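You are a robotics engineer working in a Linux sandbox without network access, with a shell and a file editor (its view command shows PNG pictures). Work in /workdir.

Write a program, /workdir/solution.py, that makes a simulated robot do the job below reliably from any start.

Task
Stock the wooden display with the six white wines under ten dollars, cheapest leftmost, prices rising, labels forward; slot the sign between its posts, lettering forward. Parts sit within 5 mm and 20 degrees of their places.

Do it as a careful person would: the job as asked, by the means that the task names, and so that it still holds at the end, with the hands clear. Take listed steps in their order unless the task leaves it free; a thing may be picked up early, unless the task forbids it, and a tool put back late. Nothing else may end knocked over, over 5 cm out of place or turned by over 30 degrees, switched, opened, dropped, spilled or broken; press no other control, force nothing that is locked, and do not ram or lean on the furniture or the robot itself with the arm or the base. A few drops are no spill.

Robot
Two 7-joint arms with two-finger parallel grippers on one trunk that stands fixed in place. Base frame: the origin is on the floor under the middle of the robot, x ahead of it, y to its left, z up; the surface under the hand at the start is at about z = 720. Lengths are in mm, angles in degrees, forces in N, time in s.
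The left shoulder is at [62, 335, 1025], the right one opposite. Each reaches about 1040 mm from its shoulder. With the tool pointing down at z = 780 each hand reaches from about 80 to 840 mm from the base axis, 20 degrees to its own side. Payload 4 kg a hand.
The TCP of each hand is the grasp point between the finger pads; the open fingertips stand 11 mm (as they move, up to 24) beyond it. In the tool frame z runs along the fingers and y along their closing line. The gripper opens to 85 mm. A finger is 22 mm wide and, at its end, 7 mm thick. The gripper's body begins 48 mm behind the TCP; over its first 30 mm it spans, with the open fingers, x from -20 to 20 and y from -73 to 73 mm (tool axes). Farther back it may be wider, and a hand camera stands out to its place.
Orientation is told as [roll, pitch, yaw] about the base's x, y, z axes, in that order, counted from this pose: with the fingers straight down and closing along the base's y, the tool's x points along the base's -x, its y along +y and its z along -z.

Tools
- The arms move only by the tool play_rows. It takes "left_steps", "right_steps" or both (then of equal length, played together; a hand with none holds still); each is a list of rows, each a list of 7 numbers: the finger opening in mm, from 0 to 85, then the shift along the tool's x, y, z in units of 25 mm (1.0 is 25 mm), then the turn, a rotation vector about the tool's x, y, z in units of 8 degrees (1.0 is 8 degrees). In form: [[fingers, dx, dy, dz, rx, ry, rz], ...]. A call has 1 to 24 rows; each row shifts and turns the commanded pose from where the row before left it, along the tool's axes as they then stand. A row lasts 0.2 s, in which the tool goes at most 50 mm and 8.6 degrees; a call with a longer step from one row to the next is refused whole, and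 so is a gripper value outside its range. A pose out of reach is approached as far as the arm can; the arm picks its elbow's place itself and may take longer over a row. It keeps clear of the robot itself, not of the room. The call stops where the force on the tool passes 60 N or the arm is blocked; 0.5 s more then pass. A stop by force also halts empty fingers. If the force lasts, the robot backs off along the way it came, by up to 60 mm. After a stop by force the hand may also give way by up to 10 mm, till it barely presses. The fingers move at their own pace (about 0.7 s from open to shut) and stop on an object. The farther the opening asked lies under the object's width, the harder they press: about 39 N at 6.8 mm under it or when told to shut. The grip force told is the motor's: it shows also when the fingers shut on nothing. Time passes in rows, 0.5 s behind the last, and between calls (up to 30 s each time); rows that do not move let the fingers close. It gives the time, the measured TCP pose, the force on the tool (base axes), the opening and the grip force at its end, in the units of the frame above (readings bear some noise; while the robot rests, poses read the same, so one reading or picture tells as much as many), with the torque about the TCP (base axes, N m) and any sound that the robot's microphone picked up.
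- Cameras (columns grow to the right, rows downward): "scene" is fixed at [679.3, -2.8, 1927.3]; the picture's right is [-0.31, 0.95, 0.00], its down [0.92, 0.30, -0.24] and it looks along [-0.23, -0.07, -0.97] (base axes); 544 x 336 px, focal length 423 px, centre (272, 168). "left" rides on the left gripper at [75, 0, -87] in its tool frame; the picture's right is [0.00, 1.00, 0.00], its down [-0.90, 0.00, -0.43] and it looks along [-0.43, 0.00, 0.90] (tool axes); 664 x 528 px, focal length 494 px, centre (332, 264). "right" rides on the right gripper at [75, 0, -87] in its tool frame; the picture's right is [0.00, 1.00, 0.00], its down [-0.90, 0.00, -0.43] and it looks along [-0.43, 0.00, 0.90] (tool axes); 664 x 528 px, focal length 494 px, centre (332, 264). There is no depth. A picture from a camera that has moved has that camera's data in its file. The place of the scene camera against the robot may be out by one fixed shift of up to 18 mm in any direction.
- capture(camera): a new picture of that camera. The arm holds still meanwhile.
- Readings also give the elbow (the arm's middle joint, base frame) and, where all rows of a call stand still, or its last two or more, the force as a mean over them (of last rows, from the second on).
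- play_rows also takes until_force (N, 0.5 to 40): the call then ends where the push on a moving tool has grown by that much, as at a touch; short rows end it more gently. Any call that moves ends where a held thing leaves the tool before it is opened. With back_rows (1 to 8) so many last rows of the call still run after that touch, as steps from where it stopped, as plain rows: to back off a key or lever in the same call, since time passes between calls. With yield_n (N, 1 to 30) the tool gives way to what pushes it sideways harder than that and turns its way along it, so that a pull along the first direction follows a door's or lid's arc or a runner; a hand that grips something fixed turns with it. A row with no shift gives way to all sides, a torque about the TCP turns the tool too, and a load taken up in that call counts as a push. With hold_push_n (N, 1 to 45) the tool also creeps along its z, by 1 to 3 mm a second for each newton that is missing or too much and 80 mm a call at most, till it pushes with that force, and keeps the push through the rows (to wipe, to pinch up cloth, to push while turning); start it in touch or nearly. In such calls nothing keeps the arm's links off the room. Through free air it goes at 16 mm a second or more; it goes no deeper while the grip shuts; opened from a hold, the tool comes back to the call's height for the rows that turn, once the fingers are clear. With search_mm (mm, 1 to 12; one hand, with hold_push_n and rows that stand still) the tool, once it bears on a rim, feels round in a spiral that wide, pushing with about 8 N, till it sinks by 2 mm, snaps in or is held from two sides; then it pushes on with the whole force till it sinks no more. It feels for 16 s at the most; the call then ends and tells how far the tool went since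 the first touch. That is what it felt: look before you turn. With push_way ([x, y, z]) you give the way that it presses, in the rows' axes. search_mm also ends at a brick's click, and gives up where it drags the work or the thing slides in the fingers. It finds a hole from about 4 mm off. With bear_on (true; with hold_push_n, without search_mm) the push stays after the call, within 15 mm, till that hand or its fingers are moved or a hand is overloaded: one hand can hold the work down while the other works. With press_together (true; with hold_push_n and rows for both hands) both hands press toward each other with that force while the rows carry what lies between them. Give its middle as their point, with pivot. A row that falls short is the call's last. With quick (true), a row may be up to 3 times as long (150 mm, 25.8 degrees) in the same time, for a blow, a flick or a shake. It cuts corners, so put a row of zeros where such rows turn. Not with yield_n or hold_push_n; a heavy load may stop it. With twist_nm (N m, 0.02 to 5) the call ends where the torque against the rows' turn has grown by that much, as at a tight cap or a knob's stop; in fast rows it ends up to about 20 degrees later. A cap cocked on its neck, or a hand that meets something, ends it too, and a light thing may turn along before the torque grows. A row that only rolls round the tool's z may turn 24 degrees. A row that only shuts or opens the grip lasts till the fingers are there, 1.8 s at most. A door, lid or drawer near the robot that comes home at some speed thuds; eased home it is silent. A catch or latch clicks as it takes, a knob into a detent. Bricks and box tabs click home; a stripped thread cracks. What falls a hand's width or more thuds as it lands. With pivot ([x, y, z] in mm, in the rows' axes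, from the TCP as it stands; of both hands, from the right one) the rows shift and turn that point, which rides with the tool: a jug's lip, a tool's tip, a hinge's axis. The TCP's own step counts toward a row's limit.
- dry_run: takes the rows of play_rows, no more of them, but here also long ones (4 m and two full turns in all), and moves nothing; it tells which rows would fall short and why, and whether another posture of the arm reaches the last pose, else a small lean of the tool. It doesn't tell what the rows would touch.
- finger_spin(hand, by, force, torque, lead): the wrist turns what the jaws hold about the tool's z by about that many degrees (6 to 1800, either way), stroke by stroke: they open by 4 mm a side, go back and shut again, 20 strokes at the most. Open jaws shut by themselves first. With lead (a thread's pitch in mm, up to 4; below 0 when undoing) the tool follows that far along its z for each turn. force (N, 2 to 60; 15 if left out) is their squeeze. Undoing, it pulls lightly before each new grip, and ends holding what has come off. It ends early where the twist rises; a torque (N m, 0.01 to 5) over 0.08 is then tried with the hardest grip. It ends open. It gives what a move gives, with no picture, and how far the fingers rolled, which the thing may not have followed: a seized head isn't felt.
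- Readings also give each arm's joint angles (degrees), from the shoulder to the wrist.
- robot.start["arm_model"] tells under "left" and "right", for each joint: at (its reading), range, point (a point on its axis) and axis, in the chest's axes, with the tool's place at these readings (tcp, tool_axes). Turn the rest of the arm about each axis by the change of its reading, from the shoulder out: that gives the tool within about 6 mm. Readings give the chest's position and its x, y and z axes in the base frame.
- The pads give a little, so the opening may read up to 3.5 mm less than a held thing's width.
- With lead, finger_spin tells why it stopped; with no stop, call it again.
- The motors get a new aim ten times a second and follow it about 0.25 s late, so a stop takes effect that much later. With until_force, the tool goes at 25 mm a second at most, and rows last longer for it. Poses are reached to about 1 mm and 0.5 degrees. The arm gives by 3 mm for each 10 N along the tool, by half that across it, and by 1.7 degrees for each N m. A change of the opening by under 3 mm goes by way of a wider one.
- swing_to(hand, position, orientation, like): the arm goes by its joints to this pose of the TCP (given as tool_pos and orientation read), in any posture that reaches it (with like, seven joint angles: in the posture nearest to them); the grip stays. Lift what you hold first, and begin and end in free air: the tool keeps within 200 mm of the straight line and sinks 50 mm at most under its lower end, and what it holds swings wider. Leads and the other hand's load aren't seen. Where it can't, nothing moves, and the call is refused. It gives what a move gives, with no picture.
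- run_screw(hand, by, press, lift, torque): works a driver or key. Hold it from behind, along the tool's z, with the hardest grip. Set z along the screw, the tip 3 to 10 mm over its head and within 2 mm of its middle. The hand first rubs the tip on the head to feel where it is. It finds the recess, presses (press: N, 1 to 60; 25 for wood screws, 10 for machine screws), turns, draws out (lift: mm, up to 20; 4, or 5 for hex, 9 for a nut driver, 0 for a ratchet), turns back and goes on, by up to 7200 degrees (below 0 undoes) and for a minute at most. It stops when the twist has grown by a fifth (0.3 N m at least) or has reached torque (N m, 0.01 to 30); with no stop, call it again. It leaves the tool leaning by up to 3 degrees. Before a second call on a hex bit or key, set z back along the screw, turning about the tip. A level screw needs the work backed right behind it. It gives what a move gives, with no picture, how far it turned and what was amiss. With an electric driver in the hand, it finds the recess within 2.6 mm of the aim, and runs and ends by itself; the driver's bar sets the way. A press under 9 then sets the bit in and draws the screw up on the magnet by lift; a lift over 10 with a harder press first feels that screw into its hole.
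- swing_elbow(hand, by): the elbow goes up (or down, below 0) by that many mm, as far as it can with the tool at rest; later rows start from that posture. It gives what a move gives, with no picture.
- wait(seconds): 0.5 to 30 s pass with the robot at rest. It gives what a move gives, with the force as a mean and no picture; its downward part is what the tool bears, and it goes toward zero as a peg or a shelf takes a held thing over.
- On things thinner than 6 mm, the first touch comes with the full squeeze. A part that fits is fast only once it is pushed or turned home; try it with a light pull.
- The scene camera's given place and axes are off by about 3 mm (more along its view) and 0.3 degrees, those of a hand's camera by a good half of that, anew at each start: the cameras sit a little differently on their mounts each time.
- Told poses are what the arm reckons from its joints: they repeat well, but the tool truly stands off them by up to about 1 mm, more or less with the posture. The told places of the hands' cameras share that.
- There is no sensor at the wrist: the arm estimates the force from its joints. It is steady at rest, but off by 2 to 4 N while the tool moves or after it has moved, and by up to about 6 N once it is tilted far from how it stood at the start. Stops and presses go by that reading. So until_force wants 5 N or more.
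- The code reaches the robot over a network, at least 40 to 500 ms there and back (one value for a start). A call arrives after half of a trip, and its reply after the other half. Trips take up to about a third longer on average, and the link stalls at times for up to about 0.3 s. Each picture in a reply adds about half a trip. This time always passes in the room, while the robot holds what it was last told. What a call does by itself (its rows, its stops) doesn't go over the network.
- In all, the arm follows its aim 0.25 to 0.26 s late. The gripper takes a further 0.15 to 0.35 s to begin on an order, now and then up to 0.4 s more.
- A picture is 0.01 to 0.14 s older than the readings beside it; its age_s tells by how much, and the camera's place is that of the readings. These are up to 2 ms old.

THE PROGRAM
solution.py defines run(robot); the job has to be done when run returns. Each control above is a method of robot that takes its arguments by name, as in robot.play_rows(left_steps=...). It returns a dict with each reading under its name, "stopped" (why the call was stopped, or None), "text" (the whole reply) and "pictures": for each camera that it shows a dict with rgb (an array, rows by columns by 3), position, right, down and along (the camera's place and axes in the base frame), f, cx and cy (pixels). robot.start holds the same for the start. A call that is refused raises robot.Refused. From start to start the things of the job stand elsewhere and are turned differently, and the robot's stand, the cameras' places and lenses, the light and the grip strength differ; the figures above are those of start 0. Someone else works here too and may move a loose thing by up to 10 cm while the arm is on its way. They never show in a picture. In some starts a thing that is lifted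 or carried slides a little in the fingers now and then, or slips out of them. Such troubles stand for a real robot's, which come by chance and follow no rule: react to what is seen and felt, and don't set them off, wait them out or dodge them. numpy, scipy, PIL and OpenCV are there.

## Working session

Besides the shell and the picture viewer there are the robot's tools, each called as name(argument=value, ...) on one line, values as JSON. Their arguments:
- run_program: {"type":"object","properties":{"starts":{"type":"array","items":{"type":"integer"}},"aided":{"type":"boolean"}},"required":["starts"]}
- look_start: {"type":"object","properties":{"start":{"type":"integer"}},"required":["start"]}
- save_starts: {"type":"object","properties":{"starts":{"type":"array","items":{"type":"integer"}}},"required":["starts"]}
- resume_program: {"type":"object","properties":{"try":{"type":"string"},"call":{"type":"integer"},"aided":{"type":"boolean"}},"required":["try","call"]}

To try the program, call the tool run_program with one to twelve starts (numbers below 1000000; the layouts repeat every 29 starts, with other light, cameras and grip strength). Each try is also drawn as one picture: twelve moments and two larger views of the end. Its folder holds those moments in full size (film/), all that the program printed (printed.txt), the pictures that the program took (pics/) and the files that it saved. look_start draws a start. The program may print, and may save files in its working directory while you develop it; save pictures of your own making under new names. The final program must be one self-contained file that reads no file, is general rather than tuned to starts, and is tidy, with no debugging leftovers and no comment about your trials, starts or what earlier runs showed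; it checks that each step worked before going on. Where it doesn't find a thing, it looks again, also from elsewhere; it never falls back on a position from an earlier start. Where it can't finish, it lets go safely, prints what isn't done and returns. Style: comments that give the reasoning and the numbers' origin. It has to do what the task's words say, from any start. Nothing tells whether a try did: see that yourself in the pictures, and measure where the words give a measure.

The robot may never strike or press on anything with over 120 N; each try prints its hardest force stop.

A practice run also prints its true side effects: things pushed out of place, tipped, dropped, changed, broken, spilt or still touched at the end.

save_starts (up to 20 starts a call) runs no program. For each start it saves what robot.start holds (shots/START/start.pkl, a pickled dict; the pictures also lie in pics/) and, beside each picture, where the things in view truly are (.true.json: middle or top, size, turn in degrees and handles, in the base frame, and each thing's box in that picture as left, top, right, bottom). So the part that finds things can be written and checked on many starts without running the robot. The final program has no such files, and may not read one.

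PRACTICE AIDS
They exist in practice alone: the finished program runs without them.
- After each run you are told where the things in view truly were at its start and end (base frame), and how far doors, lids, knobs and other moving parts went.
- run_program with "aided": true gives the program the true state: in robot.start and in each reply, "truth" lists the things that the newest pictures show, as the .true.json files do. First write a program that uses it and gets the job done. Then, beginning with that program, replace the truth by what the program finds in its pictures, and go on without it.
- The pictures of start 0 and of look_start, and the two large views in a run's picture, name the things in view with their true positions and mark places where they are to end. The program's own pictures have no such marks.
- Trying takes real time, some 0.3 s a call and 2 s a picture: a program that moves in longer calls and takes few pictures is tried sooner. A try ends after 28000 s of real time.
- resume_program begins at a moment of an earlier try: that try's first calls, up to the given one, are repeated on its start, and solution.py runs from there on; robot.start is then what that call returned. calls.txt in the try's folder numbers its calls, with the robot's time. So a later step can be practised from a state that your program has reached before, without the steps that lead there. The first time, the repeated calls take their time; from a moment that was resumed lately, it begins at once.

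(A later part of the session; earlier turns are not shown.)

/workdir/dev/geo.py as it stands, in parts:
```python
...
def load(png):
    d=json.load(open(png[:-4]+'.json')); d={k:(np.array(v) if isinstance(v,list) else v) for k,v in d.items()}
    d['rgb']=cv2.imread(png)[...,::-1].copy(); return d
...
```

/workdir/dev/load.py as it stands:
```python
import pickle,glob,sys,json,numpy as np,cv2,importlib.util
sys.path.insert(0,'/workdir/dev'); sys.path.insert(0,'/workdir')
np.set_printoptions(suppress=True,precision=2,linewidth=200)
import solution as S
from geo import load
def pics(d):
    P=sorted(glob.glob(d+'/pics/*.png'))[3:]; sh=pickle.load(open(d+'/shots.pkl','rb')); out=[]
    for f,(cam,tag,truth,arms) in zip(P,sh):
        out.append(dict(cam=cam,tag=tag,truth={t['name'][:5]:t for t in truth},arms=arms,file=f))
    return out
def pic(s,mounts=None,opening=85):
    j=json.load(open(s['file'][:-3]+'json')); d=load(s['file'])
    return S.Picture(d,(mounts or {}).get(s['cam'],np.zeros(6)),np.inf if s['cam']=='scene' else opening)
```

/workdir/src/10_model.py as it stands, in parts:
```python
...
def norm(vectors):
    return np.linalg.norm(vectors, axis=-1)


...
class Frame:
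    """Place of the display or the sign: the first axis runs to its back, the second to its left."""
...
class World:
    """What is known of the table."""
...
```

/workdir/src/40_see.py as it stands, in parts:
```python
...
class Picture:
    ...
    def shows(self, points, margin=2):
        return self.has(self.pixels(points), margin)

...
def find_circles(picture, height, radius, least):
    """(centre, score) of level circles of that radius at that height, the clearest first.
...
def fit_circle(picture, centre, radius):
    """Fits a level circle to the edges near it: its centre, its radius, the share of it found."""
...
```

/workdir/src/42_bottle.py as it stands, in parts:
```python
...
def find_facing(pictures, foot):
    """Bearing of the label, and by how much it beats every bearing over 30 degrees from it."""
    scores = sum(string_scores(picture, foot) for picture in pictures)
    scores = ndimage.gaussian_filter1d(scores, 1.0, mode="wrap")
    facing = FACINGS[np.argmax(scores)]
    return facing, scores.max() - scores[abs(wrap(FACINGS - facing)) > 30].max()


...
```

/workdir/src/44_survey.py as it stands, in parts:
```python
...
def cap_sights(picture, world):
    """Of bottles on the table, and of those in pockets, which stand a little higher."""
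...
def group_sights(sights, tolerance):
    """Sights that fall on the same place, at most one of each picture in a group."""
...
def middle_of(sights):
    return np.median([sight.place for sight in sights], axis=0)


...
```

View /workdir/tmp/a.png

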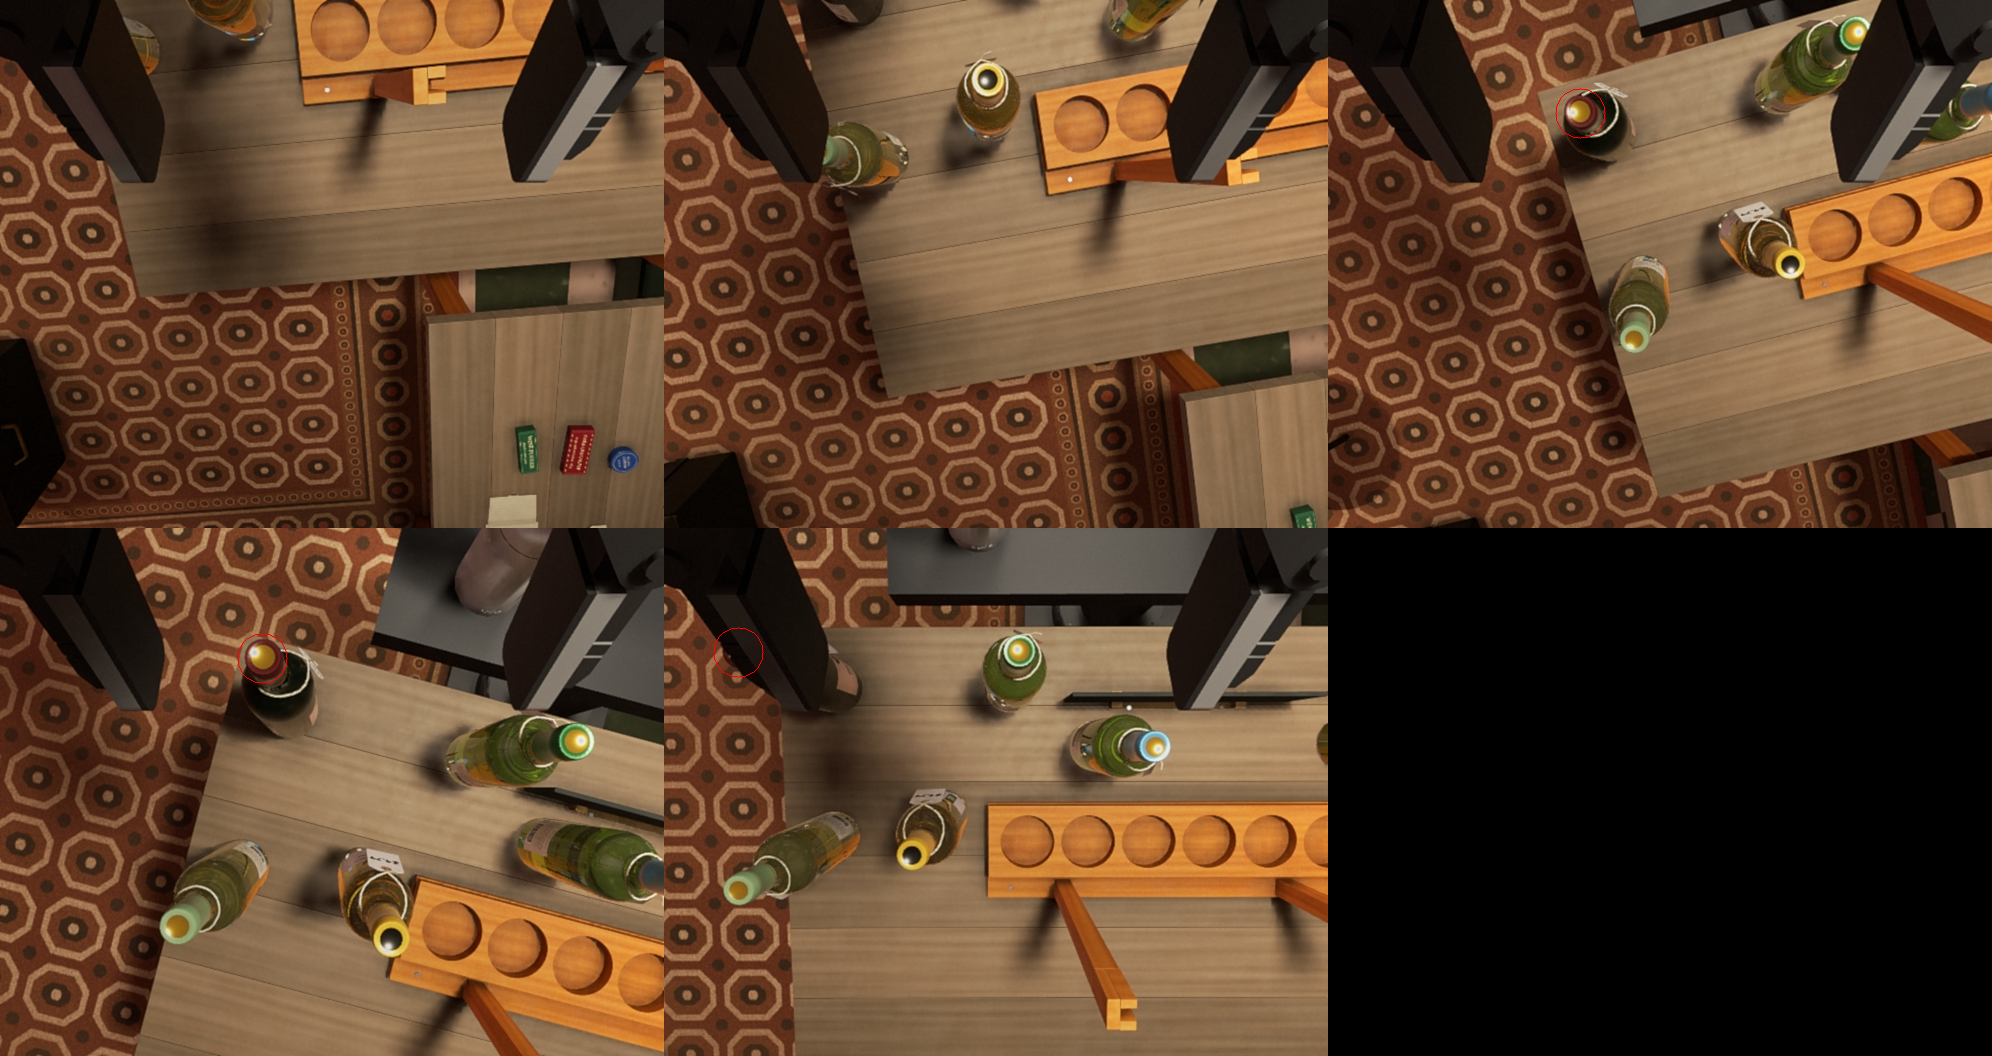

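```bash
cd /workdir && python - <<'EOF'
import sys; sys.path.insert(0,'/workdir/dev')
from load import *
d='/workdir/runs/022_start2'
sh=pics(d); M=pickle.load(open(d+'/mounts.pkl','rb'))
top=np.array([294.3,-545,1016.]); foot=top-296*S.UP
w=S.World(); w.display=S.Frame(np.array([523.6,-35,0]),0.)
for mm in (None,M):
    P=[pic(s,mm) for s in sh[1:17]]
    caps=[c for p in P for c in S.cap_sights(p,w)]
    for g in S.group_sights(caps,6):
        t=S.middle_of(g); print(t,len(g),sum(p.shows(t,12) for p in P),[round(float(s.score),2) for s in g],S.find_facing([s.picture for s in g],t-296*S.UP))
    for p in P[5:7]:
        for x,sc in S.find_circles(p,S.CAP_Z,9.25,0.45):
            if S.norm(x-top)<15: print(x,sc,S.fit_circle(p,x,9.25))
EOF
```

```text
[ 380.81 -157.9  1016.  ] 5 5 [0.99, 0.96, 0.96, 0.95, 0.87] (np.float64(80.0), np.float32(0.6526135))
[ 498.54  294.14 1016.  ] 4 4 [0.98, 0.8, 0.8, 0.79] (np.float64(48.0), np.float32(1.8160825))
[ 292.09 -285.06 1016.  ] 3 3 [0.98, 0.9, 0.83] (np.float64(156.0), np.float32(0.454592))
[ 517.12 -554.57 1016.  ] 3 3 [0.97, 0.88, 0.83] (np.float64(-38.0), np.float32(1.1965005))
[ 482.96 -387.06 1016.  ] 4 4 [0.97, 0.81, 0.79, 0.77] (np.float64(-178.0), np.float32(2.1802235))
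[ 378.57  222.15 1016.  ] 4 4 [0.97, 0.94, 0.87, 0.84] (np.float64(104.0), np.float32(1.6052532))
[ 484.98  455.76 1016.  ] 4 3 [0.96, 0.8, 0.77, 0.63] (np.float64(-150.0), np.float32(2.6317196))
[ 295.37  345.55 1016.  ] 3 4 [0.96, 0.96, 0.76] (np.float64(-164.0), np.float32(1.2825686))
[ 291.63  341.41 1016.  ] 1 4 [0.95] (np.float64(-168.0), np.float32(0.5621157))
[ 955.13 -466.6  1016.  ] 1 1 [0.8] (np.float64(-160.0), np.float32(0.027214691))
[ 954.96 -327.22 1016.  ] 1 1 [0.8] (np.float64(90.0), np.float32(0.007868379))
[ 336.02  468.23 1016.  ] 2 2 [0.79, 0.78] (np.float64(42.0), np.float32(0.8988629))
[ 954.95 -401.06 1016.  ] 1 1 [0.79] (np.float64(-140.0), np.float32(0.019867629))
[ 622.61 -614.25 1016.  ] 1 4 [0.79] (np.float64(158.0), np.float32(0.022368625))
[ 617.66 -674.82 1016.  ] 1 2 [0.78] (np.float64(156.0), np.float32(0.0046931244))
[ 892.99 -335.67 1016.  ] 1 2 [0.78] (np.float64(-146.0), np.float32(0.02717901))
[ 878.36 -417.67 1016.  ] 1 2 [0.78] (np.float64(-142.0), np.float32(0.023846433))
[ 955.29 -532.35 1016.  ] 1 1 [0.78] (np.float64(78.0), np.float32(0.0049791634))
[ 564.56 -615.15 1016.  ] 2 3 [0.77, 0.75] (np.float64(30.0), np.float32(0.03657382))
[ 768.8 -533.2 1016. ] 1 2 [0.77] (np.float64(176.0), np.float32(0.0043048672))
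[ 438.2  -550.56 1016.  ] 1 3 [0.77] (np.float64(4.0), np.float32(0.005965218))
[ 493.64 -798.37 1016.  ] 1 1 [0.77] (np.float64(108.0), np.float32(0.014770113))
[ 617.79 -740.45 1016.  ] 1 1 [0.77] (np.float64(172.0), np.float32(0.0059669465))
[ 622.41 -541.12 1016.  ] 1 3 [0.77] (np.float64(-70.0), np.float32(0.0224262))
[ 622.83 -605.71 1016.  ] 1 4 [0.77] (np.float64(-176.0), np.float32(0.019176371))
[ 741.45 -477.82 1016.  ] 1 2 [0.77] (np.float64(72.0), np.float32(0.007174488))
[ 493.88 -806.9  1016.  ] 1 1 [0.77] (np.float64(88.0), np.float32(0.00072170794))
[ 555.72 -797.83 1016.  ] 1 1 [0.76] (np.float64(-88.0), np.float32(0.0050674677))
[ 877.95 -483.06 1016.  ] 1 2 [0.76] (np.float64(126.0), np.float32(0.0027161613))
[ 618.11 -731.86 1016.  ] 1 1 [0.76] (np.float64(-72.0), np.float32(0.00549379))
[ 617.94 -666.32 1016.  ] 1 2 [0.76] (np.float64(-140.0), np.float32(0.0058386326))
[ 622.55 -549.35 1016.  ] 1 3 [0.76] (np.float64(112.0), np.float32(0.005974509))
[ 893.29 -401.32 1016.  ] 1 2 [0.76] (np.float64(146.0), np.float32(0.0008904487))
[ 955.33 -589.38 1016.  ] 1 1 [0.76] (np.float64(140.0), np.float32(0.0020182654))
[ 500.46 -606.52 1016.  ] 1 3 [0.76] (np.float64(116.0), np.float32(0.10198508))
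[ 493.49 -666.8  1016.  ] 1 2 [0.76] (np.float64(170.0), np.float32(0.023083236))
[ 892.98 -392.89 1016.  ] 1 2 [0.76] (np.float64(-176.0), np.float32(0.00027356297))
[ 555.71 -740.77 1016.  ] 1 1 [0.76] (np.float64(168.0), np.float32(0.018123336))
[ 893.56 -589.85 1016.  ] 1 2 [0.76] (np.float64(70.0), np.float32(0.011176836))
[ 954.84 -335.67 1016.  ] 1 1 [0.76] (np.float64(-180.0), np.float32(0.031940687))
[ 629.89 -615.37 1016.  ] 1 4 [0.76] (np.float64(98.0), np.float32(0.0045927726))
[ 629.94 -606.75 1016.  ] 1 3 [0.76] (np.float64(48.0), np.float32(0.0014028437))
[ 567.   -681.54 1016.  ] 1 2 [0.76] (np.float64(52.0), np.float32(0.019092888))
[ 768.83 -599.2  1016.  ] 1 2 [0.76] (np.float64(-36.0), np.float32(0.0029251166))
[ 630.   -681.11 1016.  ] 1 2 [0.76] (np.float64(114.0), np.float32(0.00093089044))
[ 430.75 -667.12 1016.  ] 1 2 [0.76] (np.float64(-50.0), np.float32(0.0048594065))
[ 493.32 -741.17 1016.  ] 1 1 [0.75] (np.float64(-178.0), np.float32(0.015129067))
[1017.26 -523.62 1016.  ] 1 1 [0.75] (np.float64(30.0), np.float32(0.0062530413))
[ 561.62 -606.03 1016.  ] 1 3 [0.75] (np.float64(-58.0), np.float32(0.0127258375))
[ 897.45  -76.74 1016.  ] 1 2 [0.75] (np.float64(152.0), np.float32(0.020066515))
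[ 769.12 -524.8  1016.  ] 1 2 [0.75] (np.float64(70.0), np.float32(0.0007473603))
[ 692.57 -737.76 1016.  ] 1 1 [0.75] (np.float64(-38.0), np.float32(0.008884467))
[ 754.43 -614.73 1016.  ] 1 2 [0.75] (np.float64(120.0), np.float32(0.011007689))
[ 438.46 -607.02 1016.  ] 1 3 [0.75] (np.float64(46.0), np.float32(0.0017349422))
[1017.08 -532.12 1016.  ] 1 1 [0.75] (np.float64(90.0), np.float32(0.0019768327))
[ 754.26 -680.43 1016.  ] 1 1 [0.75] (np.float64(66.0), np.float32(0.0014598966))
[ 567.48 -672.77 1016.  ] 1 3 [0.75] (np.float64(26.0), np.float32(0.01426468))
[ 830.92 -393.06 1016.  ] 1 2 [0.75] (np.float64(68.0), np.float32(0.04062296))
[ 830.95 -327.29 1016.  ] 1 2 [0.75] (np.float64(68.0), np.float32(0.0068059117))
[1016.88 -466.5  1016.  ] 1 1 [0.75] (np.float64(-28.0), np.float32(0.0041755512))
[ 754.49 -671.79 1016.  ] 1 1 [0.75] (np.float64(110.0), np.float32(0.0028782785))
[ 706.87 -599.48 1016.  ] 1 3 [0.75] (np.float64(6.0), np.float32(0.007453788))
[ 754.27 -606.2  1016.  ] 1 2 [0.75] (np.float64(126.0), np.float32(0.02175337))
[ 679.48 -600.41 1016.  ] 1 2 [0.75] (np.float64(-130.0), np.float32(0.013746705))
[ 754.48 -745.94 1016.  ] 1 1 [0.75] (np.float64(-104.0), np.float32(0.013649024))
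[ 438.06 -542.12 1016.  ] 1 3 [0.75] (np.float64(-14.0), np.float32(0.013014279))
[ 754.58 -737.33 1016.  ] 1 1 [0.74] (np.float64(134.0), np.float32(0.00040653348))
[ 816.07 -409.09 1016.  ] 1 2 [0.74] (np.float64(-12.0), np.float32(0.035629235))
[ 430.86 -741.51 1016.  ] 1 1 [0.74] (np.float64(58.0), np.float32(0.012980118))
[ 741.17 -469.32 1016.  ] 1 3 [0.74] (np.float64(-8.0), np.float32(0.0011445247))
[ 540.58 -635.75 1016.  ] 1 2 [0.74] (np.float64(-50.0), np.float32(0.023812473))
[ 630.19 -672.5  1016.  ] 1 2 [0.74] (np.float64(68.0), np.float32(0.015235353))
[ 595.04 -577.83 1016.  ] 1 4 [0.74] (np.float64(-162.0), np.float32(0.01228508))
[ 769.33 -590.58 1016.  ] 1 2 [0.74] (np.float64(-66.0), np.float32(0.0014131442))
[ 617.75 -797.41 1016.  ] 1 1 [0.74] (np.float64(-174.0), np.float32(0.02205304))
[ 878.15 -474.56 1016.  ] 1 2 [0.74] (np.float64(156.0), np.float32(0.01534766))
[ 816.23 -483.23 1016.  ] 1 2 [0.74] (np.float64(-26.0), np.float32(0.039888))
[ 595.21 -635.74 1016.  ] 1 3 [0.74] (np.float64(138.0), np.float32(0.010742731))
[ 816.08 -474.61 1016.  ] 1 2 [0.74] (np.float64(104.0), np.float32(0.00013776496))
[ 893.37 -466.93 1016.  ] 1 2 [0.74] (np.float64(-160.0), np.float32(0.0039440095))
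[ 692.46 -672.11 1016.  ] 1 1 [0.74] (np.float64(168.0), np.float32(0.00065441057))
[ 430.8  -732.92 1016.  ] 1 1 [0.74] (np.float64(106.0), np.float32(0.008260071))
[ 892.92 -458.62 1016.  ] 1 2 [0.74] (np.float64(10.0), np.float32(0.004319869))
[ 431.01 -807.28 1016.  ] 1 1 [0.74] (np.float64(10.0), np.float32(5.6374818e-05))
[ 878.5  -671.02 1016.  ] 1 1 [0.74] (np.float64(-176.0), np.float32(0.020046953))
[ 878.5  -548.57 1016.  ] 1 2 [0.74] (np.float64(172.0), np.float32(0.011703614))
[ 893.12 -524.04 1016.  ] 1 2 [0.74] (np.float64(164.0), np.float32(0.0028174967))
[ 878.01 -539.96 1016.  ] 1 2 [0.74] (np.float64(24.0), np.float32(0.0023459792))
[ 835.08  -67.85 1016.  ] 1 2 [0.73] (np.float64(76.0), np.float32(0.0143166855))
[1016.56 -400.98 1016.  ] 1 1 [0.73] (np.float64(-112.0), np.float32(0.048649576))
[ 431.35 -798.8  1016.  ] 1 1 [0.73] (np.float64(154.0), np.float32(0.019407555))
[1017.34 -457.86 1016.  ] 1 1 [0.73] (np.float64(72.0), np.float32(0.007316787))
[ 617.43 -806.11 1016.  ] 1 1 [0.73] (np.float64(160.0), np.float32(0.017653741))
[ 430.72 -675.74 1016.  ] 1 2 [0.73] (np.float64(-14.0), np.float32(0.019314904))
[ 816.21 -540.19 1016.  ] 1 2 [0.73] (np.float64(44.0), np.float32(0.006585326))
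[1016.92 -392.4  1016.  ] 1 1 [0.73] (np.float64(-6.0), np.float32(0.015100144))
[ 878.36 -605.49 1016.  ] 1 2 [0.73] (np.float64(100.0), np.float32(0.0029739775))
[ 830.71 -335.9  1016.  ] 1 2 [0.73] (np.float64(-8.0), np.float32(0.009267174))
[1017.55 -588.97 1016.  ] 1 1 [0.73] (np.float64(100.0), np.float32(0.008112252))
[ 555.87 -863.46 1016.  ] 1 1 [0.73] (np.float64(-170.0), np.float32(0.0013629906))
[ 679.63 -674.74 1016.  ] 1 2 [0.73] (np.float64(28.0), np.float32(0.016950931))
[ 877.87 -409.05 1016.  ] 1 2 [0.72] (np.float64(-138.0), np.float32(0.014924392))
[ 831.08 -458.77 1016.  ] 1 2 [0.72] (np.float64(106.0), np.float32(0.009312648))
[ 617.46 -609.17 1016.  ] 1 4 [0.72] (np.float64(-168.0), np.float32(0.01745116))
[ 679.53 -609.22 1016.  ] 1 2 [0.72] (np.float64(-130.0), np.float32(0.009791482))
[ 400.55 -396.34 1016.  ] 1 4 [0.72] (np.float64(130.0), np.float32(0.00557795))
[ 305.87 -610.39 1016.  ] 1 1 [0.72] (np.float64(80.0), np.float32(0.07006244))
[ 209.94 -517.13 1016.  ] 1 2 [0.72] (np.float64(-2.0), np.float32(0.0028222203))
[ 679.49 -666.   1016.  ] 1 2 [0.72] (np.float64(2.0), np.float32(0.019768536))
[ 376.57 -542.38 1016.  ] 1 3 [0.72] (np.float64(74.0), np.float32(0.0012846682))
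[ 485.81 -638.71 1016.  ] 1 2 [0.72] (np.float64(-174.0), np.float32(0.030545775))
[ 252.82 -421.62 1016.  ] 1 3 [0.72] (np.float64(-148.0), np.float32(0.0056553483))
[ 493.07 -609.56 1016.  ] 1 3 [0.71] (np.float64(140.0), np.float32(0.012600705))
[ 252.69 -412.78 1016.  ] 1 3 [0.71] (np.float64(-180.0), np.float32(0.016522434))
[ 485.71 -575.99 1016.  ] 1 3 [0.71] (np.float64(128.0), np.float32(0.08369878))
[ 617.89 -600.63 1016.  ] 1 4 [0.71] (np.float64(-128.0), np.float32(0.006401282))
[ 686.4  -120.47 1016.  ] 1 4 [0.71] (np.float64(136.0), np.float32(0.0012541711))
[ 960.06  -67.41 1016.  ] 1 2 [0.71] (np.float64(150.0), np.float32(0.024966367))
[ 830.94 -401.72 1016.  ] 1 2 [0.71] (np.float64(42.0), np.float32(0.0044859797))
[ 831.2  -524.39 1016.  ] 1 2 [0.71] (np.float64(-62.0), np.float32(0.018183619))
[ 212.55 -322.34 1016.  ] 1 2 [0.71] (np.float64(120.0), np.float32(0.014351256))
[ 831.15 -590.15 1016.  ] 1 2 [0.71] (np.float64(-176.0), np.float32(0.03504779))
[ 816.46 -614.5  1016.  ] 1 2 [0.71] (np.float64(-152.0), np.float32(0.00064441934))
[ 265.67 -576.59 1016.  ] 1 2 [0.7] (np.float64(94.0), np.float32(0.022153065))
[ 835.05  -77.17 1016.  ] 1 2 [0.7] (np.float64(-24.0), np.float32(0.034204975))
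[ 816.44 -605.74 1016.  ] 1 2 [0.7] (np.float64(-126.0), np.float32(0.009936918))
[ 242.97 -535.73 1016.  ] 1 2 [0.7] (np.float64(-108.0), np.float32(0.009885475))
[ 816.58 -680.12 1016.  ] 1 1 [0.7] (np.float64(134.0), np.float32(0.008615553))
[ 878.38 -614.   1016.  ] 1 2 [0.7] (np.float64(18.0), np.float32(0.032594893))
[ 368.36 -675.99 1016.  ] 1 1 [0.7] (np.float64(-24.0), np.float32(0.004741192))
[ 831.07 -533.08 1016.  ] 1 2 [0.7] (np.float64(-30.0), np.float32(0.0029593967))
[ 831.31 -598.88 1016.  ] 1 2 [0.7] (np.float64(158.0), np.float32(0.010423388))
[1118.79 -149.32 1016.  ] 1 1 [0.7] (np.float64(-12.0), np.float32(0.04629308))
[1017.35 -597.73 1016.  ] 1 1 [0.7] (np.float64(24.0), np.float32(0.0024528056))
[ 816.44 -671.35 1016.  ] 1 1 [0.7] (np.float64(162.0), np.float32(0.012830224))
[ 368.88 -807.74 1016.  ] 1 1 [0.69] (np.float64(150.0), np.float32(0.0017685704))
[ 430.69 -636.28 1016.  ] 1 2 [0.69] (np.float64(92.0), np.float32(0.015248317))
[ 305.67 -601.68 1016.  ] 1 2 [0.69] (np.float64(40.0), np.float32(0.08999972))
[ 375.73 -576.69 1016.  ] 1 3 [0.69] (np.float64(-94.0), np.float32(0.004434609))
[ 486.2  -690.14 1016.  ] 1 2 [0.69] (np.float64(74.0), np.float32(0.015133198))
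[ 555.76 -609.37 1016.  ] 1 3 [0.69] (np.float64(148.0), np.float32(0.040185116))
[ 368.32 -610.22 1016.  ] 1 1 [0.69] (np.float64(-126.0), np.float32(0.0033859313))
[1017.96 -654.33 1016.  ] 1 1 [0.68] (np.float64(-174.0), np.float32(0.0066896453))
[ 430.83 -609.89 1016.  ] 1 2 [0.68] (np.float64(-68.0), np.float32(0.011610959))
[ 907.62 -322.09 1016.  ] 1 2 [0.68] (np.float64(80.0), np.float32(0.0023402572))
[ 265.77 -523.01 1016.  ] 1 2 [0.68] (np.float64(-46.0), np.float32(0.040166855))
[ 970.36 -239.74 1016.  ] 1 1 [0.68] (np.float64(-146.0), np.float32(0.0038536116))
[ 430.99 -601.27 1016.  ] 1 3 [0.68] (np.float64(-74.0), np.float32(0.00041903555))
[ 540.37 -577.99 1016.  ] 1 3 [0.68] (np.float64(150.0), np.float32(0.032586917))
[ 368.74 -733.12 1016.  ] 1 1 [0.67] (np.float64(142.0), np.float32(0.0071857274))
[ 368.38 -741.91 1016.  ] 1 1 [0.67] (np.float64(106.0), np.float32(0.0015397817))
[ 617.72 -863.13 1016.  ] 1 1 [0.67] (np.float64(-138.0), np.float32(0.0071873553))
[ 320.76 -578.62 1016.  ] 1 2 [0.66] (np.float64(116.0), np.float32(0.04951047))
[ 337.64 -396.77 1016.  ] 1 4 [0.65] (np.float64(-118.0), np.float32(0.005662907))
[ 555.28 -600.71 1016.  ] 1 3 [0.64] (np.float64(42.0), np.float32(0.009966724))
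[ 787.62  -34.71 1016.  ] 1 4 [0.64] (np.float64(-50.0), np.float32(0.036881834))
[ 293.5   244.93 1016.  ] 1 2 [0.63] (np.float64(-40.0), np.float32(0.0013846904))
[ 340.57 -321.42 1016.  ] 1 3 [0.62] (np.float64(-174.0), np.float32(0.013936061))
[1106.26 -241.4  1016.  ] 1 0 [0.61] (np.float64(-150.0), np.float32(0.0017787293))
[ 334.86 -389.38 1016.  ] 1 4 [0.61] (np.float64(-98.0), np.float32(0.0050468706))
[1043.1    38.53 1016.  ] 1 2 [0.61] (np.float64(-18.0), np.float32(0.019613087))
[ 432.43 -453.71 1016.  ] 1 4 [0.6] (np.float64(42.0), np.float32(0.0014261827))
[ 316.69  327.32 1016.  ] 1 4 [0.6] (np.float64(2.0), np.float32(0.0281749))
[ 342.27 -390.   1016.  ] 1 4 [0.59] (np.float64(-118.0), np.float32(0.0051790997))
[ 410.08 -268.62 1016.  ] 1 5 [0.59] (np.float64(-150.0), np.float32(0.010875918))
[ 259.49 -235.98 1016.  ] 1 3 [0.59] (np.float64(-38.0), np.float32(0.008248791))
[ 263.8   187.66 1016.  ] 1 2 [0.58] (np.float64(170.0), np.float32(0.0043557547))
[ 617.84 -871.73 1016.  ] 1 1 [0.58] (np.float64(-162.0), np.float32(0.03159424))
[ 475.35  490.4  1016.  ] 1 3 [0.58] (np.float64(156.0), np.float32(0.057253115))
[ 318.44  374.84 1016.  ] 2 3 [0.57, 0.5] (np.float64(-152.0), np.float32(0.015912637))
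[ 384.04 -248.06 1016.  ] 1 4 [0.56] (np.float64(-142.0), np.float32(0.006025225))
[ 280.85 -227.65 1016.  ] 1 4 [0.56] (np.float64(42.0), np.float32(0.0031911805))
[ 819.06   72.3  1016.  ] 1 2 [0.56] (np.float64(14.0), np.float32(0.024621703))
[ 725.45  274.29 1016.  ] 1 3 [0.56] (np.float64(22.0), np.float32(0.0021515712))
[ 468.47  289.01 1016.  ] 1 4 [0.55] (np.float64(26.0), np.float32(0.047989286))
[ 785.08 -276.58 1016.  ] 1 3 [0.55] (np.float64(18.0), np.float32(8.416455e-05))
[1046.54   28.83 1016.  ] 1 2 [0.54] (np.float64(18.0), np.float32(0.06992306))
[ 258.57  301.67 1016.  ] 1 3 [0.54] (np.float64(122.0), np.float32(0.019025639))
[1060.97 -592.42 1016.  ] 1 1 [0.54] (np.float64(-110.0), np.float32(0.032314546))
[ 833.9    -1.98 1016.  ] 1 2 [0.54] (np.float64(30.0), np.float32(0.01393199))
[ 465.7    44.73 1034.  ] 1 7 [0.54] (np.float64(-100.0), np.float32(0.002813898))
[ 466.48  231.38 1034.  ] 1 5 [0.54] (np.float64(-118.0), np.float32(0.03649377))
< truncated lines 183-290 >
...68.0), np.float32(0.002082318))
[ 564.51 -607.44 1016.  ] 1 3 [0.76] (np.float64(-56.0), np.float32(0.017348543))
[1022.68 -327.78 1016.  ] 1 1 [0.75] (np.float64(110.0), np.float32(0.005933605))
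[ 897.03 -393.78 1016.  ] 1 2 [0.75] (np.float64(120.0), np.float32(0.0018767118))
[ 695.1  -739.49 1016.  ] 1 1 [0.75] (np.float64(-36.0), np.float32(0.0069029406))
[ 632.3 -682.2 1016. ] 1 2 [0.75] (np.float64(110.0), np.float32(0.006240379))
[ 834.41 -327.62 1016.  ] 1 2 [0.75] (np.float64(68.0), np.float32(0.0025393516))
[ 496.22 -734.16 1016.  ] 1 1 [0.75] (np.float64(-148.0), np.float32(0.0007801913))
[ 709.32 -592.1  1016.  ] 1 3 [0.75] (np.float64(-22.0), np.float32(0.018707898))
[ 757.4  -682.27 1016.  ] 1 1 [0.75] (np.float64(-112.0), np.float32(0.0003953725))
[ 433.22 -668.11 1016.  ] 1 2 [0.75] (np.float64(-48.0), np.float32(0.0030390657))
[ 771.69 -600.64 1016.  ] 1 2 [0.75] (np.float64(-32.0), np.float32(0.0033345707))
[ 440.48 -607.62 1016.  ] 1 3 [0.75] (np.float64(152.0), np.float32(0.00880263))
[ 757.33 -607.67 1016.  ] 1 2 [0.75] (np.float64(124.0), np.float32(0.015258588))
[ 695.27 -682.07 1016.  ] 1 1 [0.75] (np.float64(136.0), np.float32(0.006387219))
[ 695.  -673.5 1016. ] 1 1 [0.75] (np.float64(28.0), np.float32(0.007898785))
[1022.57 -526.03 1016.  ] 1 1 [0.75] (np.float64(30.0), np.float32(0.0003376603))
[ 757.58 -748.25 1016.  ] 1 1 [0.75] (np.float64(-104.0), np.float32(0.019244302))
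[ 882.71 -673.51 1016.  ] 1 1 [0.74] (np.float64(-176.0), np.float32(0.017034084))
[ 882.45 -475.63 1016.  ] 1 2 [0.74] (np.float64(156.0), np.float32(0.015627932))
[ 897.4 -468.3 1016. ] 1 2 [0.74] (np.float64(-162.0), np.float32(0.003167957))
[ 896.77 -525.72 1016.  ] 1 2 [0.74] (np.float64(162.0), np.float32(0.010156758))
[ 819.94 -475.5  1016.  ] 1 2 [0.74] (np.float64(102.0), np.float32(0.00055807084))
[ 621.7 -734.1 1016. ] 1 1 [0.74] (np.float64(-72.0), np.float32(0.0027851462))
[1022.83 -534.51 1016.  ] 1 1 [0.74] (np.float64(88.0), np.float32(0.0011325106))
[ 757.56 -673.6  1016.  ] 1 1 [0.74] (np.float64(110.0), np.float32(0.0049268417))
[ 709.05 -525.82 1016.  ] 1 3 [0.74] (np.float64(60.0), np.float32(0.008253057))
[ 882.73 -550.13 1016.  ] 1 2 [0.74] (np.float64(172.0), np.float32(0.0064754747))
[ 632.58 -673.55 1016.  ] 1 2 [0.74] (np.float64(66.0), np.float32(0.013729401))
[ 433.21 -742.82 1016.  ] 1 1 [0.74] (np.float64(58.0), np.float32(0.017705277))
[ 433.18 -734.19 1016.  ] 1 1 [0.74] (np.float64(104.0), np.float32(0.007760614))
[ 820.09 -484.15 1016.  ] 1 2 [0.74] (np.float64(-28.0), np.float32(0.02949394))
[ 897.12 -534.48 1016.  ] 1 2 [0.74] (np.float64(-2.0), np.float32(0.011221055))
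[1022.86 -468.37 1016.  ] 1 1 [0.74] (np.float64(-28.0), np.float32(0.002355814))
[ 882.24 -541.44 1016.  ] 1 2 [0.74] (np.float64(24.0), np.float32(0.005534392))
[ 834.43 -393.73 1016.  ] 1 2 [0.73] (np.float64(66.0), np.float32(0.028581787))
[ 432.53 -575.41 1016.  ] 1 3 [0.73] (np.float64(50.0), np.float32(0.013042139))
[ 433.32 -808.9  1016.  ] 1 1 [0.73] (np.float64(54.0), np.float32(0.0017099604))
[1022.62 -393.72 1016.  ] 1 1 [0.73] (np.float64(-4.0), np.float32(0.021354347))
[ 598.01 -577.94 1016.  ] 1 4 [0.73] (np.float64(-162.0), np.float32(0.017251663))
[ 832.61  -68.91 1016.  ] 1 2 [0.73] (np.float64(76.0), np.float32(0.011104815))
[ 683.83 -601.94 1016.  ] 1 3 [0.73] (np.float64(-130.0), np.float32(0.009316914))
[ 598.1  -636.09 1016.  ] 1 3 [0.73] (np.float64(136.0), np.float32(0.012543671))
[ 559.06 -866.35 1016.  ] 1 1 [0.73] (np.float64(58.0), np.float32(0.00059734285))
[ 882.78 -607.49 1016.  ] 1 2 [0.73] (np.float64(172.0), np.float32(0.002334252))
[1022.24 -402.43 1016.  ] 1 1 [0.73] (np.float64(-114.0), np.float32(0.043295167))
[ 621.25 -808.91 1016.  ] 1 1 [0.73] (np.float64(158.0), np.float32(0.019823827))
[ 757.48 -739.55 1016.  ] 1 1 [0.73] (np.float64(134.0), np.float32(0.0005033761))
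[ 542.99 -635.92 1016.  ] 1 2 [0.73] (np.float64(-46.0), np.float32(0.022240289))
[ 488.2  -632.12 1016.  ] 1 2 [0.73] (np.float64(-152.0), np.float32(0.022678323))
[1023.06 -592.05 1016.  ] 1 1 [0.72] (np.float64(100.0), np.float32(0.0038985685))
[ 495.8  -610.54 1016.  ] 1 3 [0.72] (np.float64(138.0), np.float32(0.01314722))
[ 255.24 -421.04 1016.  ] 1 3 [0.72] (np.float64(-146.0), np.float32(0.0031463914))
[ 308.17 -610.71 1016.  ] 1 1 [0.72] (np.float64(78.0), np.float32(0.08070351))
[ 895.13  -68.93 1016.  ] 1 2 [0.72] (np.float64(176.0), np.float32(0.020565152))
[ 621.51 -800.16 1016.  ] 1 1 [0.72] (np.float64(-174.0), np.float32(0.018117554))
[ 957.63  -68.73 1016.  ] 1 2 [0.72] (np.float64(150.0), np.float32(0.030327164))
[ 488.08 -639.63 1016.  ] 1 2 [0.72] (np.float64(178.0), np.float32(0.040439565))
[ 684.06 -676.86 1016.  ] 1 2 [0.72] (np.float64(28.0), np.float32(0.017690212))
[ 209.95 -321.37 1016.  ] 1 2 [0.72] (np.float64(120.0), np.float32(0.012022607))
[ 621.58 -601.95 1016.  ] 1 4 [0.72] (np.float64(-128.0), np.float32(0.0040453672))
[ 397.78 -396.05 1016.  ] 1 4 [0.71] (np.float64(130.0), np.float32(0.006204305))
[ 882.75 -616.06 1016.  ] 1 2 [0.71] (np.float64(18.0), np.float32(0.0342873))
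[ 495.98 -602.   1016.  ] 1 3 [0.7] (np.float64(-180.0), np.float32(0.00022038817))
[ 378.76 -542.48 1016.  ] 1 3 [0.7] (np.float64(72.0), np.float32(0.00059917197))
[ 834.65 -525.8  1016.  ] 1 2 [0.7] (np.float64(-60.0), np.float32(0.008230984))
[ 245.55 -535.84 1016.  ] 1 2 [0.7] (np.float64(-104.0), np.float32(0.012992933))
[ 820.04 -616.3  1016.  ] 1 2 [0.7] (np.float64(-154.0), np.float32(0.00079089403))
[ 370.65 -676.76 1016.  ] 1 1 [0.7] (np.float64(-22.0), np.float32(0.005649194))
[ 820.   -673.54 1016.  ] 1 1 [0.7] (np.float64(162.0), np.float32(0.007949062))
[ 820.39 -682.31 1016.  ] 1 1 [0.7] (np.float64(134.0), np.float32(0.0077164844))
[ 378.53 -551.18 1016.  ] 1 3 [0.7] (np.float64(-80.0), np.float32(0.0018240865))
[ 834.35 -591.88 1016.  ] 1 2 [0.7] (np.float64(-176.0), np.float32(0.03131178))
[ 307.99 -601.98 1016.  ] 1 2 [0.7] (np.float64(38.0), np.float32(0.08611832))
[ 820.06 -607.45 1016.  ] 1 2 [0.7] (np.float64(-126.0), np.float32(0.013510875))
[ 432.32 -639.72 1016.  ] 1 2 [0.7] (np.float64(76.0), np.float32(0.015351463))
[ 370.79 -809.07 1016.  ] 1 1 [0.69] (np.float64(148.0), np.float32(0.0065025836))
[ 267.6  -575.05 1016.  ] 1 2 [0.69] (np.float64(92.0), np.float32(0.023194194))
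[ 834.32 -534.48 1016.  ] 1 2 [0.69] (np.float64(-28.0), np.float32(0.0023827106))
[ 559.01 -610.56 1016.  ] 1 3 [0.69] (np.float64(148.0), np.float32(0.045600254))
[ 834.48 -600.77 1016.  ] 1 2 [0.69] (np.float64(156.0), np.float32(0.01771507))
[1019.56  -77.63 1016.  ] 1 2 [0.68] (np.float64(-168.0), np.float32(0.0070915893))
[ 433.38 -610.6  1016.  ] 1 2 [0.68] (np.float64(-40.0), np.float32(0.0043783933))
[ 370.73 -610.75 1016.  ] 1 1 [0.68] (np.float64(-124.0), np.float32(0.0013850108))
[ 370.6  -734.03 1016.  ] 1 1 [0.68] (np.float64(136.0), np.float32(0.00053653494))
[ 370.65 -800.17 1016.  ] 1 1 [0.68] (np.float64(-180.0), np.float32(0.019961163))
[ 267.48 -580.25 1016.  ] 1 2 [0.68] (np.float64(84.0), np.float32(0.08189324))
[ 433.49 -601.96 1016.  ] 1 3 [0.68] (np.float64(-68.0), np.float32(0.0074363127))
[ 786.36  -34.31 1016.  ] 1 4 [0.67] (np.float64(-50.0), np.float32(0.032178164))
[ 878.94 -240.22 1016.  ] 1 2 [0.67] (np.float64(166.0), np.float32(0.028796218))
[ 370.57 -742.87 1016.  ] 1 1 [0.67] (np.float64(104.0), np.float32(0.0029143728))
[ 432.52 -691.87 1016.  ] 1 2 [0.67] (np.float64(130.0), np.float32(0.012203146))
[ 543.01 -575.75 1016.  ] 1 3 [0.67] (np.float64(150.0), np.float32(0.0150821805))
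[ 322.47 -577.84 1016.  ] 1 2 [0.65] (np.float64(112.0), np.float32(0.0581806))
[ 558.53 -601.86 1016.  ] 1 3 [0.65] (np.float64(42.0), np.float32(0.012860458))
[ 621.24 -866.47 1016.  ] 1 1 [0.65] (np.float64(-138.0), np.float32(0.0072811544))
[ 334.83 -396.22 1016.  ] 1 4 [0.64] (np.float64(-116.0), np.float32(0.008502364))
[ 295.56  248.46 1016.  ] 1 2 [0.64] (np.float64(-38.0), np.float32(0.0034621954))
[ 342.59 -321.24 1016.  ] 1 3 [0.62] (np.float64(-176.0), np.float32(0.010250833))
[ 193.87 -420.89 1016.  ] 1 1 [0.61] (np.float64(-94.0), np.float32(0.005527027))
[ 434.99 -454.13 1016.  ] 1 4 [0.6] (np.float64(38.0), np.float32(0.0006682165))
[ 683.75 -734.09 1016.  ] 1 1 [0.6] (np.float64(144.0), np.float32(0.014642987))
[ 457.76  198.19 1016.  ] 1 6 [0.6] (np.float64(-66.0), np.float32(0.03260976))
[ 337.04 -389.99 1016.  ] 1 4 [0.6] (np.float64(-92.0), np.float32(0.0020654518))
[ 262.23 -235.55 1016.  ] 1 3 [0.59] (np.float64(-38.0), np.float32(0.0035444945))
[ 344.35 -388.61 1016.  ] 1 4 [0.59] (np.float64(-114.0), np.float32(0.007615339))
[ 318.89  331.53 1016.  ] 1 4 [0.59] (np.float64(4.0), np.float32(0.017325945))
[ 410.   -266.75 1016.  ] 1 5 [0.59] (np.float64(-152.0), np.float32(0.0027722195))
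[1049.     40.19 1016.  ] 1 2 [0.58] (np.float64(-132.0), np.float32(0.008756064))
[ 269.26 -405.12 1016.  ] 1 3 [0.58] (np.float64(-178.0), np.float32(0.029129468))
[ 317.62  374.11 1016.  ] 2 3 [0.57, 0.5] (np.float64(-148.0), np.float32(0.0075773895))
[ 385.61 -246.66 1016.  ] 1 4 [0.56] (np.float64(-144.0), np.float32(0.0039041303))
[ 278.52 -226.78 1016.  ] 1 3 [0.55] (np.float64(40.0), np.float32(0.0015788078))
[ 723.63  272.09 1016.  ] 1 3 [0.55] (np.float64(-78.0), np.float32(0.0015065987))
[ 466.99  288.08 1016.  ] 1 4 [0.55] (np.float64(26.0), np.float32(0.049695924))
[ 788.67 -276.57 1016.  ] 1 3 [0.54] (np.float64(-18.0), np.float32(9.934697e-05))
[ 262.42 -288.47 1016.  ] 1 2 [0.54] (np.float64(52.0), np.float32(0.03686449))
[ 466.23   48.19 1034.  ] 1 7 [0.54] (np.float64(-100.0), np.float32(0.0050766543))
[ 399.37  254.66 1016.  ] 1 3 [0.54] (np.float64(-180.0), np.float32(0.0046715587))
[ 235.31  -97.83 1016.  ] 1 2 [0.54] (np.float64(-128.0), np.float32(0.018109312))
[ 469.44  235.24 1034.  ] 1 5 [0.53] (np.float64(-114.0), np.float32(0.04947307))
[ 294.83 -251.06 1016.  ] 1 4 [0.53] (np.float64(74.0), np.float32(0.021013528))
[ 541.89  428.89 1016.  ] 1 4 [0.53] (np.float64(172.0), np.float32(0.024116084))
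[1068.23 -540.7  1016.  ] 1 1 [0.52] (np.float64(144.0), np.float32(0.0017519891))
[1066.82 -531.62 1016.  ] 1 1 [0.52] (np.float64(-140.0), np.float32(0.03873556))
[ 396.53  320.29 1016.  ] 1 4 [0.52] (np.float64(-172.0), np.float32(0.010205798))
[ 343.16  330.65 1016.  ] 1 4 [0.52] (np.float64(-142.0), np.float32(0.0058420673))
[1067.94 -419.12 1016.  ] 1 1 [0.51] (np.float64(-72.0), np.float32(0.010424819))
[ 784.32 -299.23 1016.  ] 1 3 [0.51] (np.float64(-132.0), np.float32(0.003173083))
[ 421.62  -61.15 1016.  ] 1 8 [0.51] (np.float64(-58.0), np.float32(0.10922369))
[1068.36 -316.03 1016.  ] 1 1 [0.5] (np.float64(78.0), np.float32(0.00397183))
[ 612.1  -239.28 1034.  ] 1 4 [0.5] (np.float64(112.0), np.float32(0.041867062))
[ 336.64  240.61 1016.  ] 1 3 [0.5] (np.float64(94.0), np.float32(0.00943698))
[1067.86 -451.21 1016.  ] 1 1 [0.49] (np.float64(-136.0), np.float32(0.055713236))
[ 315.55  264.27 1016.  ] 1 4 [0.49] (np.float64(-148.0), np.float32(0.032167453))
[1067.88 -306.68 1016.  ] 1 1 [0.49] (np.float64(4.0), np.float32(0.056675076))
[ 473.41 -462.49 1016.  ] 2 4 [0.49, 0.49] (np.float64(62.0), np.float32(0.064202085))
[ 702.17  -31.6  1016.  ] 1 4 [0.49] (np.float64(-154.0), np.float32(0.0027937684))
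[1065.18  -46.61 1016.  ] 1 2 [0.49] (np.float64(-74.0), np.float32(0.03943133))
[ 805.3  -276.95 1016.  ] 1 2 [0.49] (np.float64(10.0), np.float32(0.0077800713))
[ 237.53  131.62 1016.  ] 1 3 [0.49] (np.float64(-106.0), np.float32(0.0032586586))
[1067.31 -339.22 1016.  ] 1 1 [0.49] (np.float64(70.0), np.float32(0.011137206))
[1067.79 -563.58 1016.  ] 1 1 [0.49] (np.float64(-66.0), np.float32(0.034158587))
[ 551.72 -429.99 1016.  ] 1 4 [0.49] (np.float64(150.0), np.float32(0.0047559235))
[ 405.7   201.52 1016.  ] 1 5 [0.49] (np.float64(-16.0), np.float32(0.09946661))
[ 256.85 -354.26 1016.  ] 1 3 [0.48] (np.float64(-10.0), np.float32(0.0123096))
[1068.05 -483.58 1016.  ] 1 1 [0.48] (np.float64(-68.0), np.float32(0.046111405))
[ 807.5  -153.31 1016.  ] 1 2 [0.48] (np.float64(-84.0), np.float32(0.0007024519))
[1068.09 -611.98 1016.  ] 1 1 [0.48] (np.float64(-150.0), np.float32(0.004775446))
[ 301.73 -327.51 1016.  ] 1 2 [0.48] (np.float64(120.0), np.float32(0.010704473))
[ 329.42  356.7  1016.  ] 2 4 [0.48, 0.46] (np.float64(162.0), np.float32(0.089944586))
[ 392.89 -123.75 1016.  ] 1 7 [0.48] (np.float64(-66.0), np.float32(0.0031869859))
[1067.02 -499.47 1016.  ] 1 1 [0.48] (np.float64(66.0), np.float32(0.0038510114))
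[1067.94 -386.75 1016.  ] 1 1 [0.48] (np.float64(140.0), np.float32(0.0405118))
[ 442.56  179.32 1016.  ] 1 5 [0.48] (np.float64(114.0), np.float32(0.01881057))
[1065.31 -126.31 1016.  ] 1 2 [0.48] (np.float64(66.0), np.float32(0.023873396))
[ 336.73 -349.83 1016.  ] 2 4 [0.47, 0.47] (np.float64(-50.0), np.float32(0.002151847))
[ 329.82  406.43 1016.  ] 1 2 [0.47] (np.float64(162.0), np.float32(0.029882714))
[ 431.6    63.01 1016.  ] 1 7 [0.47] (np.float64(98.0), np.float32(0.004409548))
[1067.98 -371.05 1016.  ] 1 1 [0.47] (np.float64(-96.0), np.float32(0.0067667365))
[1066.91 -691.99 1016.  ] 1 1 [0.47] (np.float64(66.0), np.float32(0.00019194186))
[ 530.73 -256.74 1034.  ] 1 6 [0.47] (np.float64(-88.0), np.float32(0.0089577995))
[ 822.35 -190.96 1016.  ] 1 2 [0.47] (np.float64(-28.0), np.float32(0.013232067))
[1065.08 -102.77 1016.  ] 1 2 [0.47] (np.float64(-66.0), np.float32(0.046038717))
[ 706.38  267.26 1016.  ] 1 4 [0.47] (np.float64(-148.0), np.float32(0.004744984))
[ 256.83 -409.68 1016.  ] 1 3 [0.46] (np.float64(148.0), np.float32(0.025300853))
[ 550.69 -493.38 1016.  ] 1 4 [0.46] (np.float64(-120.0), np.float32(0.014074009))
[1064.73  -78.25 1016.  ] 1 2 [0.46] (np.float64(-140.0), np.float32(0.054414295))
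[ 560.12  179.23 1034.  ] 1 6 [0.46] (np.float64(-108.0), np.float32(0.026859064))
[1068.77 -637.14 1016.  ] 1 1 [0.46] (np.float64(-26.0), np.float32(0.009836994))
[ 689.11  -30.98 1016.  ] 1 4 [0.46] (np.float64(-134.0), np.float32(0.0027187578))
[ 655.9  -174.34 1016.  ] 1 6 [0.46] (np.float64(-72.0), np.float32(0.04272435))
[ 783.42 -341.28 1016.  ] 1 2 [0.46] (np.float64(128.0), np.float32(0.00042280555))
[ 478.16   74.84 1034.  ] 1 6 [0.46] (np.float64(-130.0), np.float32(0.0059513934))
[ 561.36  -29.78 1034.  ] 1 8 [0.45] (np.float64(-110.0), np.float32(0.022108838))
[1050.69 -283.44 1016.  ] 1 1 [0.45] (np.float64(128.0), np.float32(0.05374624))
[ 356.23  434.57 1016.  ] 1 2 [0.45] (np.float64(142.0), np.float32(0.0058015585))
[ 597.95 -293.13 1034.  ] 1 5 [0.45] (np.float64(128.0), np.float32(0.0028708018))
[ 444.54  434.15 1016.  ] 1 4 [0.45] (np.float64(4.0), np.float32(0.088158645))
[ 293.63 -546.99 1016.  ] 0.70883036 (array([ 293.43, -546.75, 1016.  ]), np.float64(10.138582961498033), np.float64(0.6166666666666667))
[ 292.68 -546.22 1016.  ] 0.8022152 (array([ 292.99, -544.48, 1016.  ]), np.float64(9.651528835404369), np.float64(0.8833333333333333))
```

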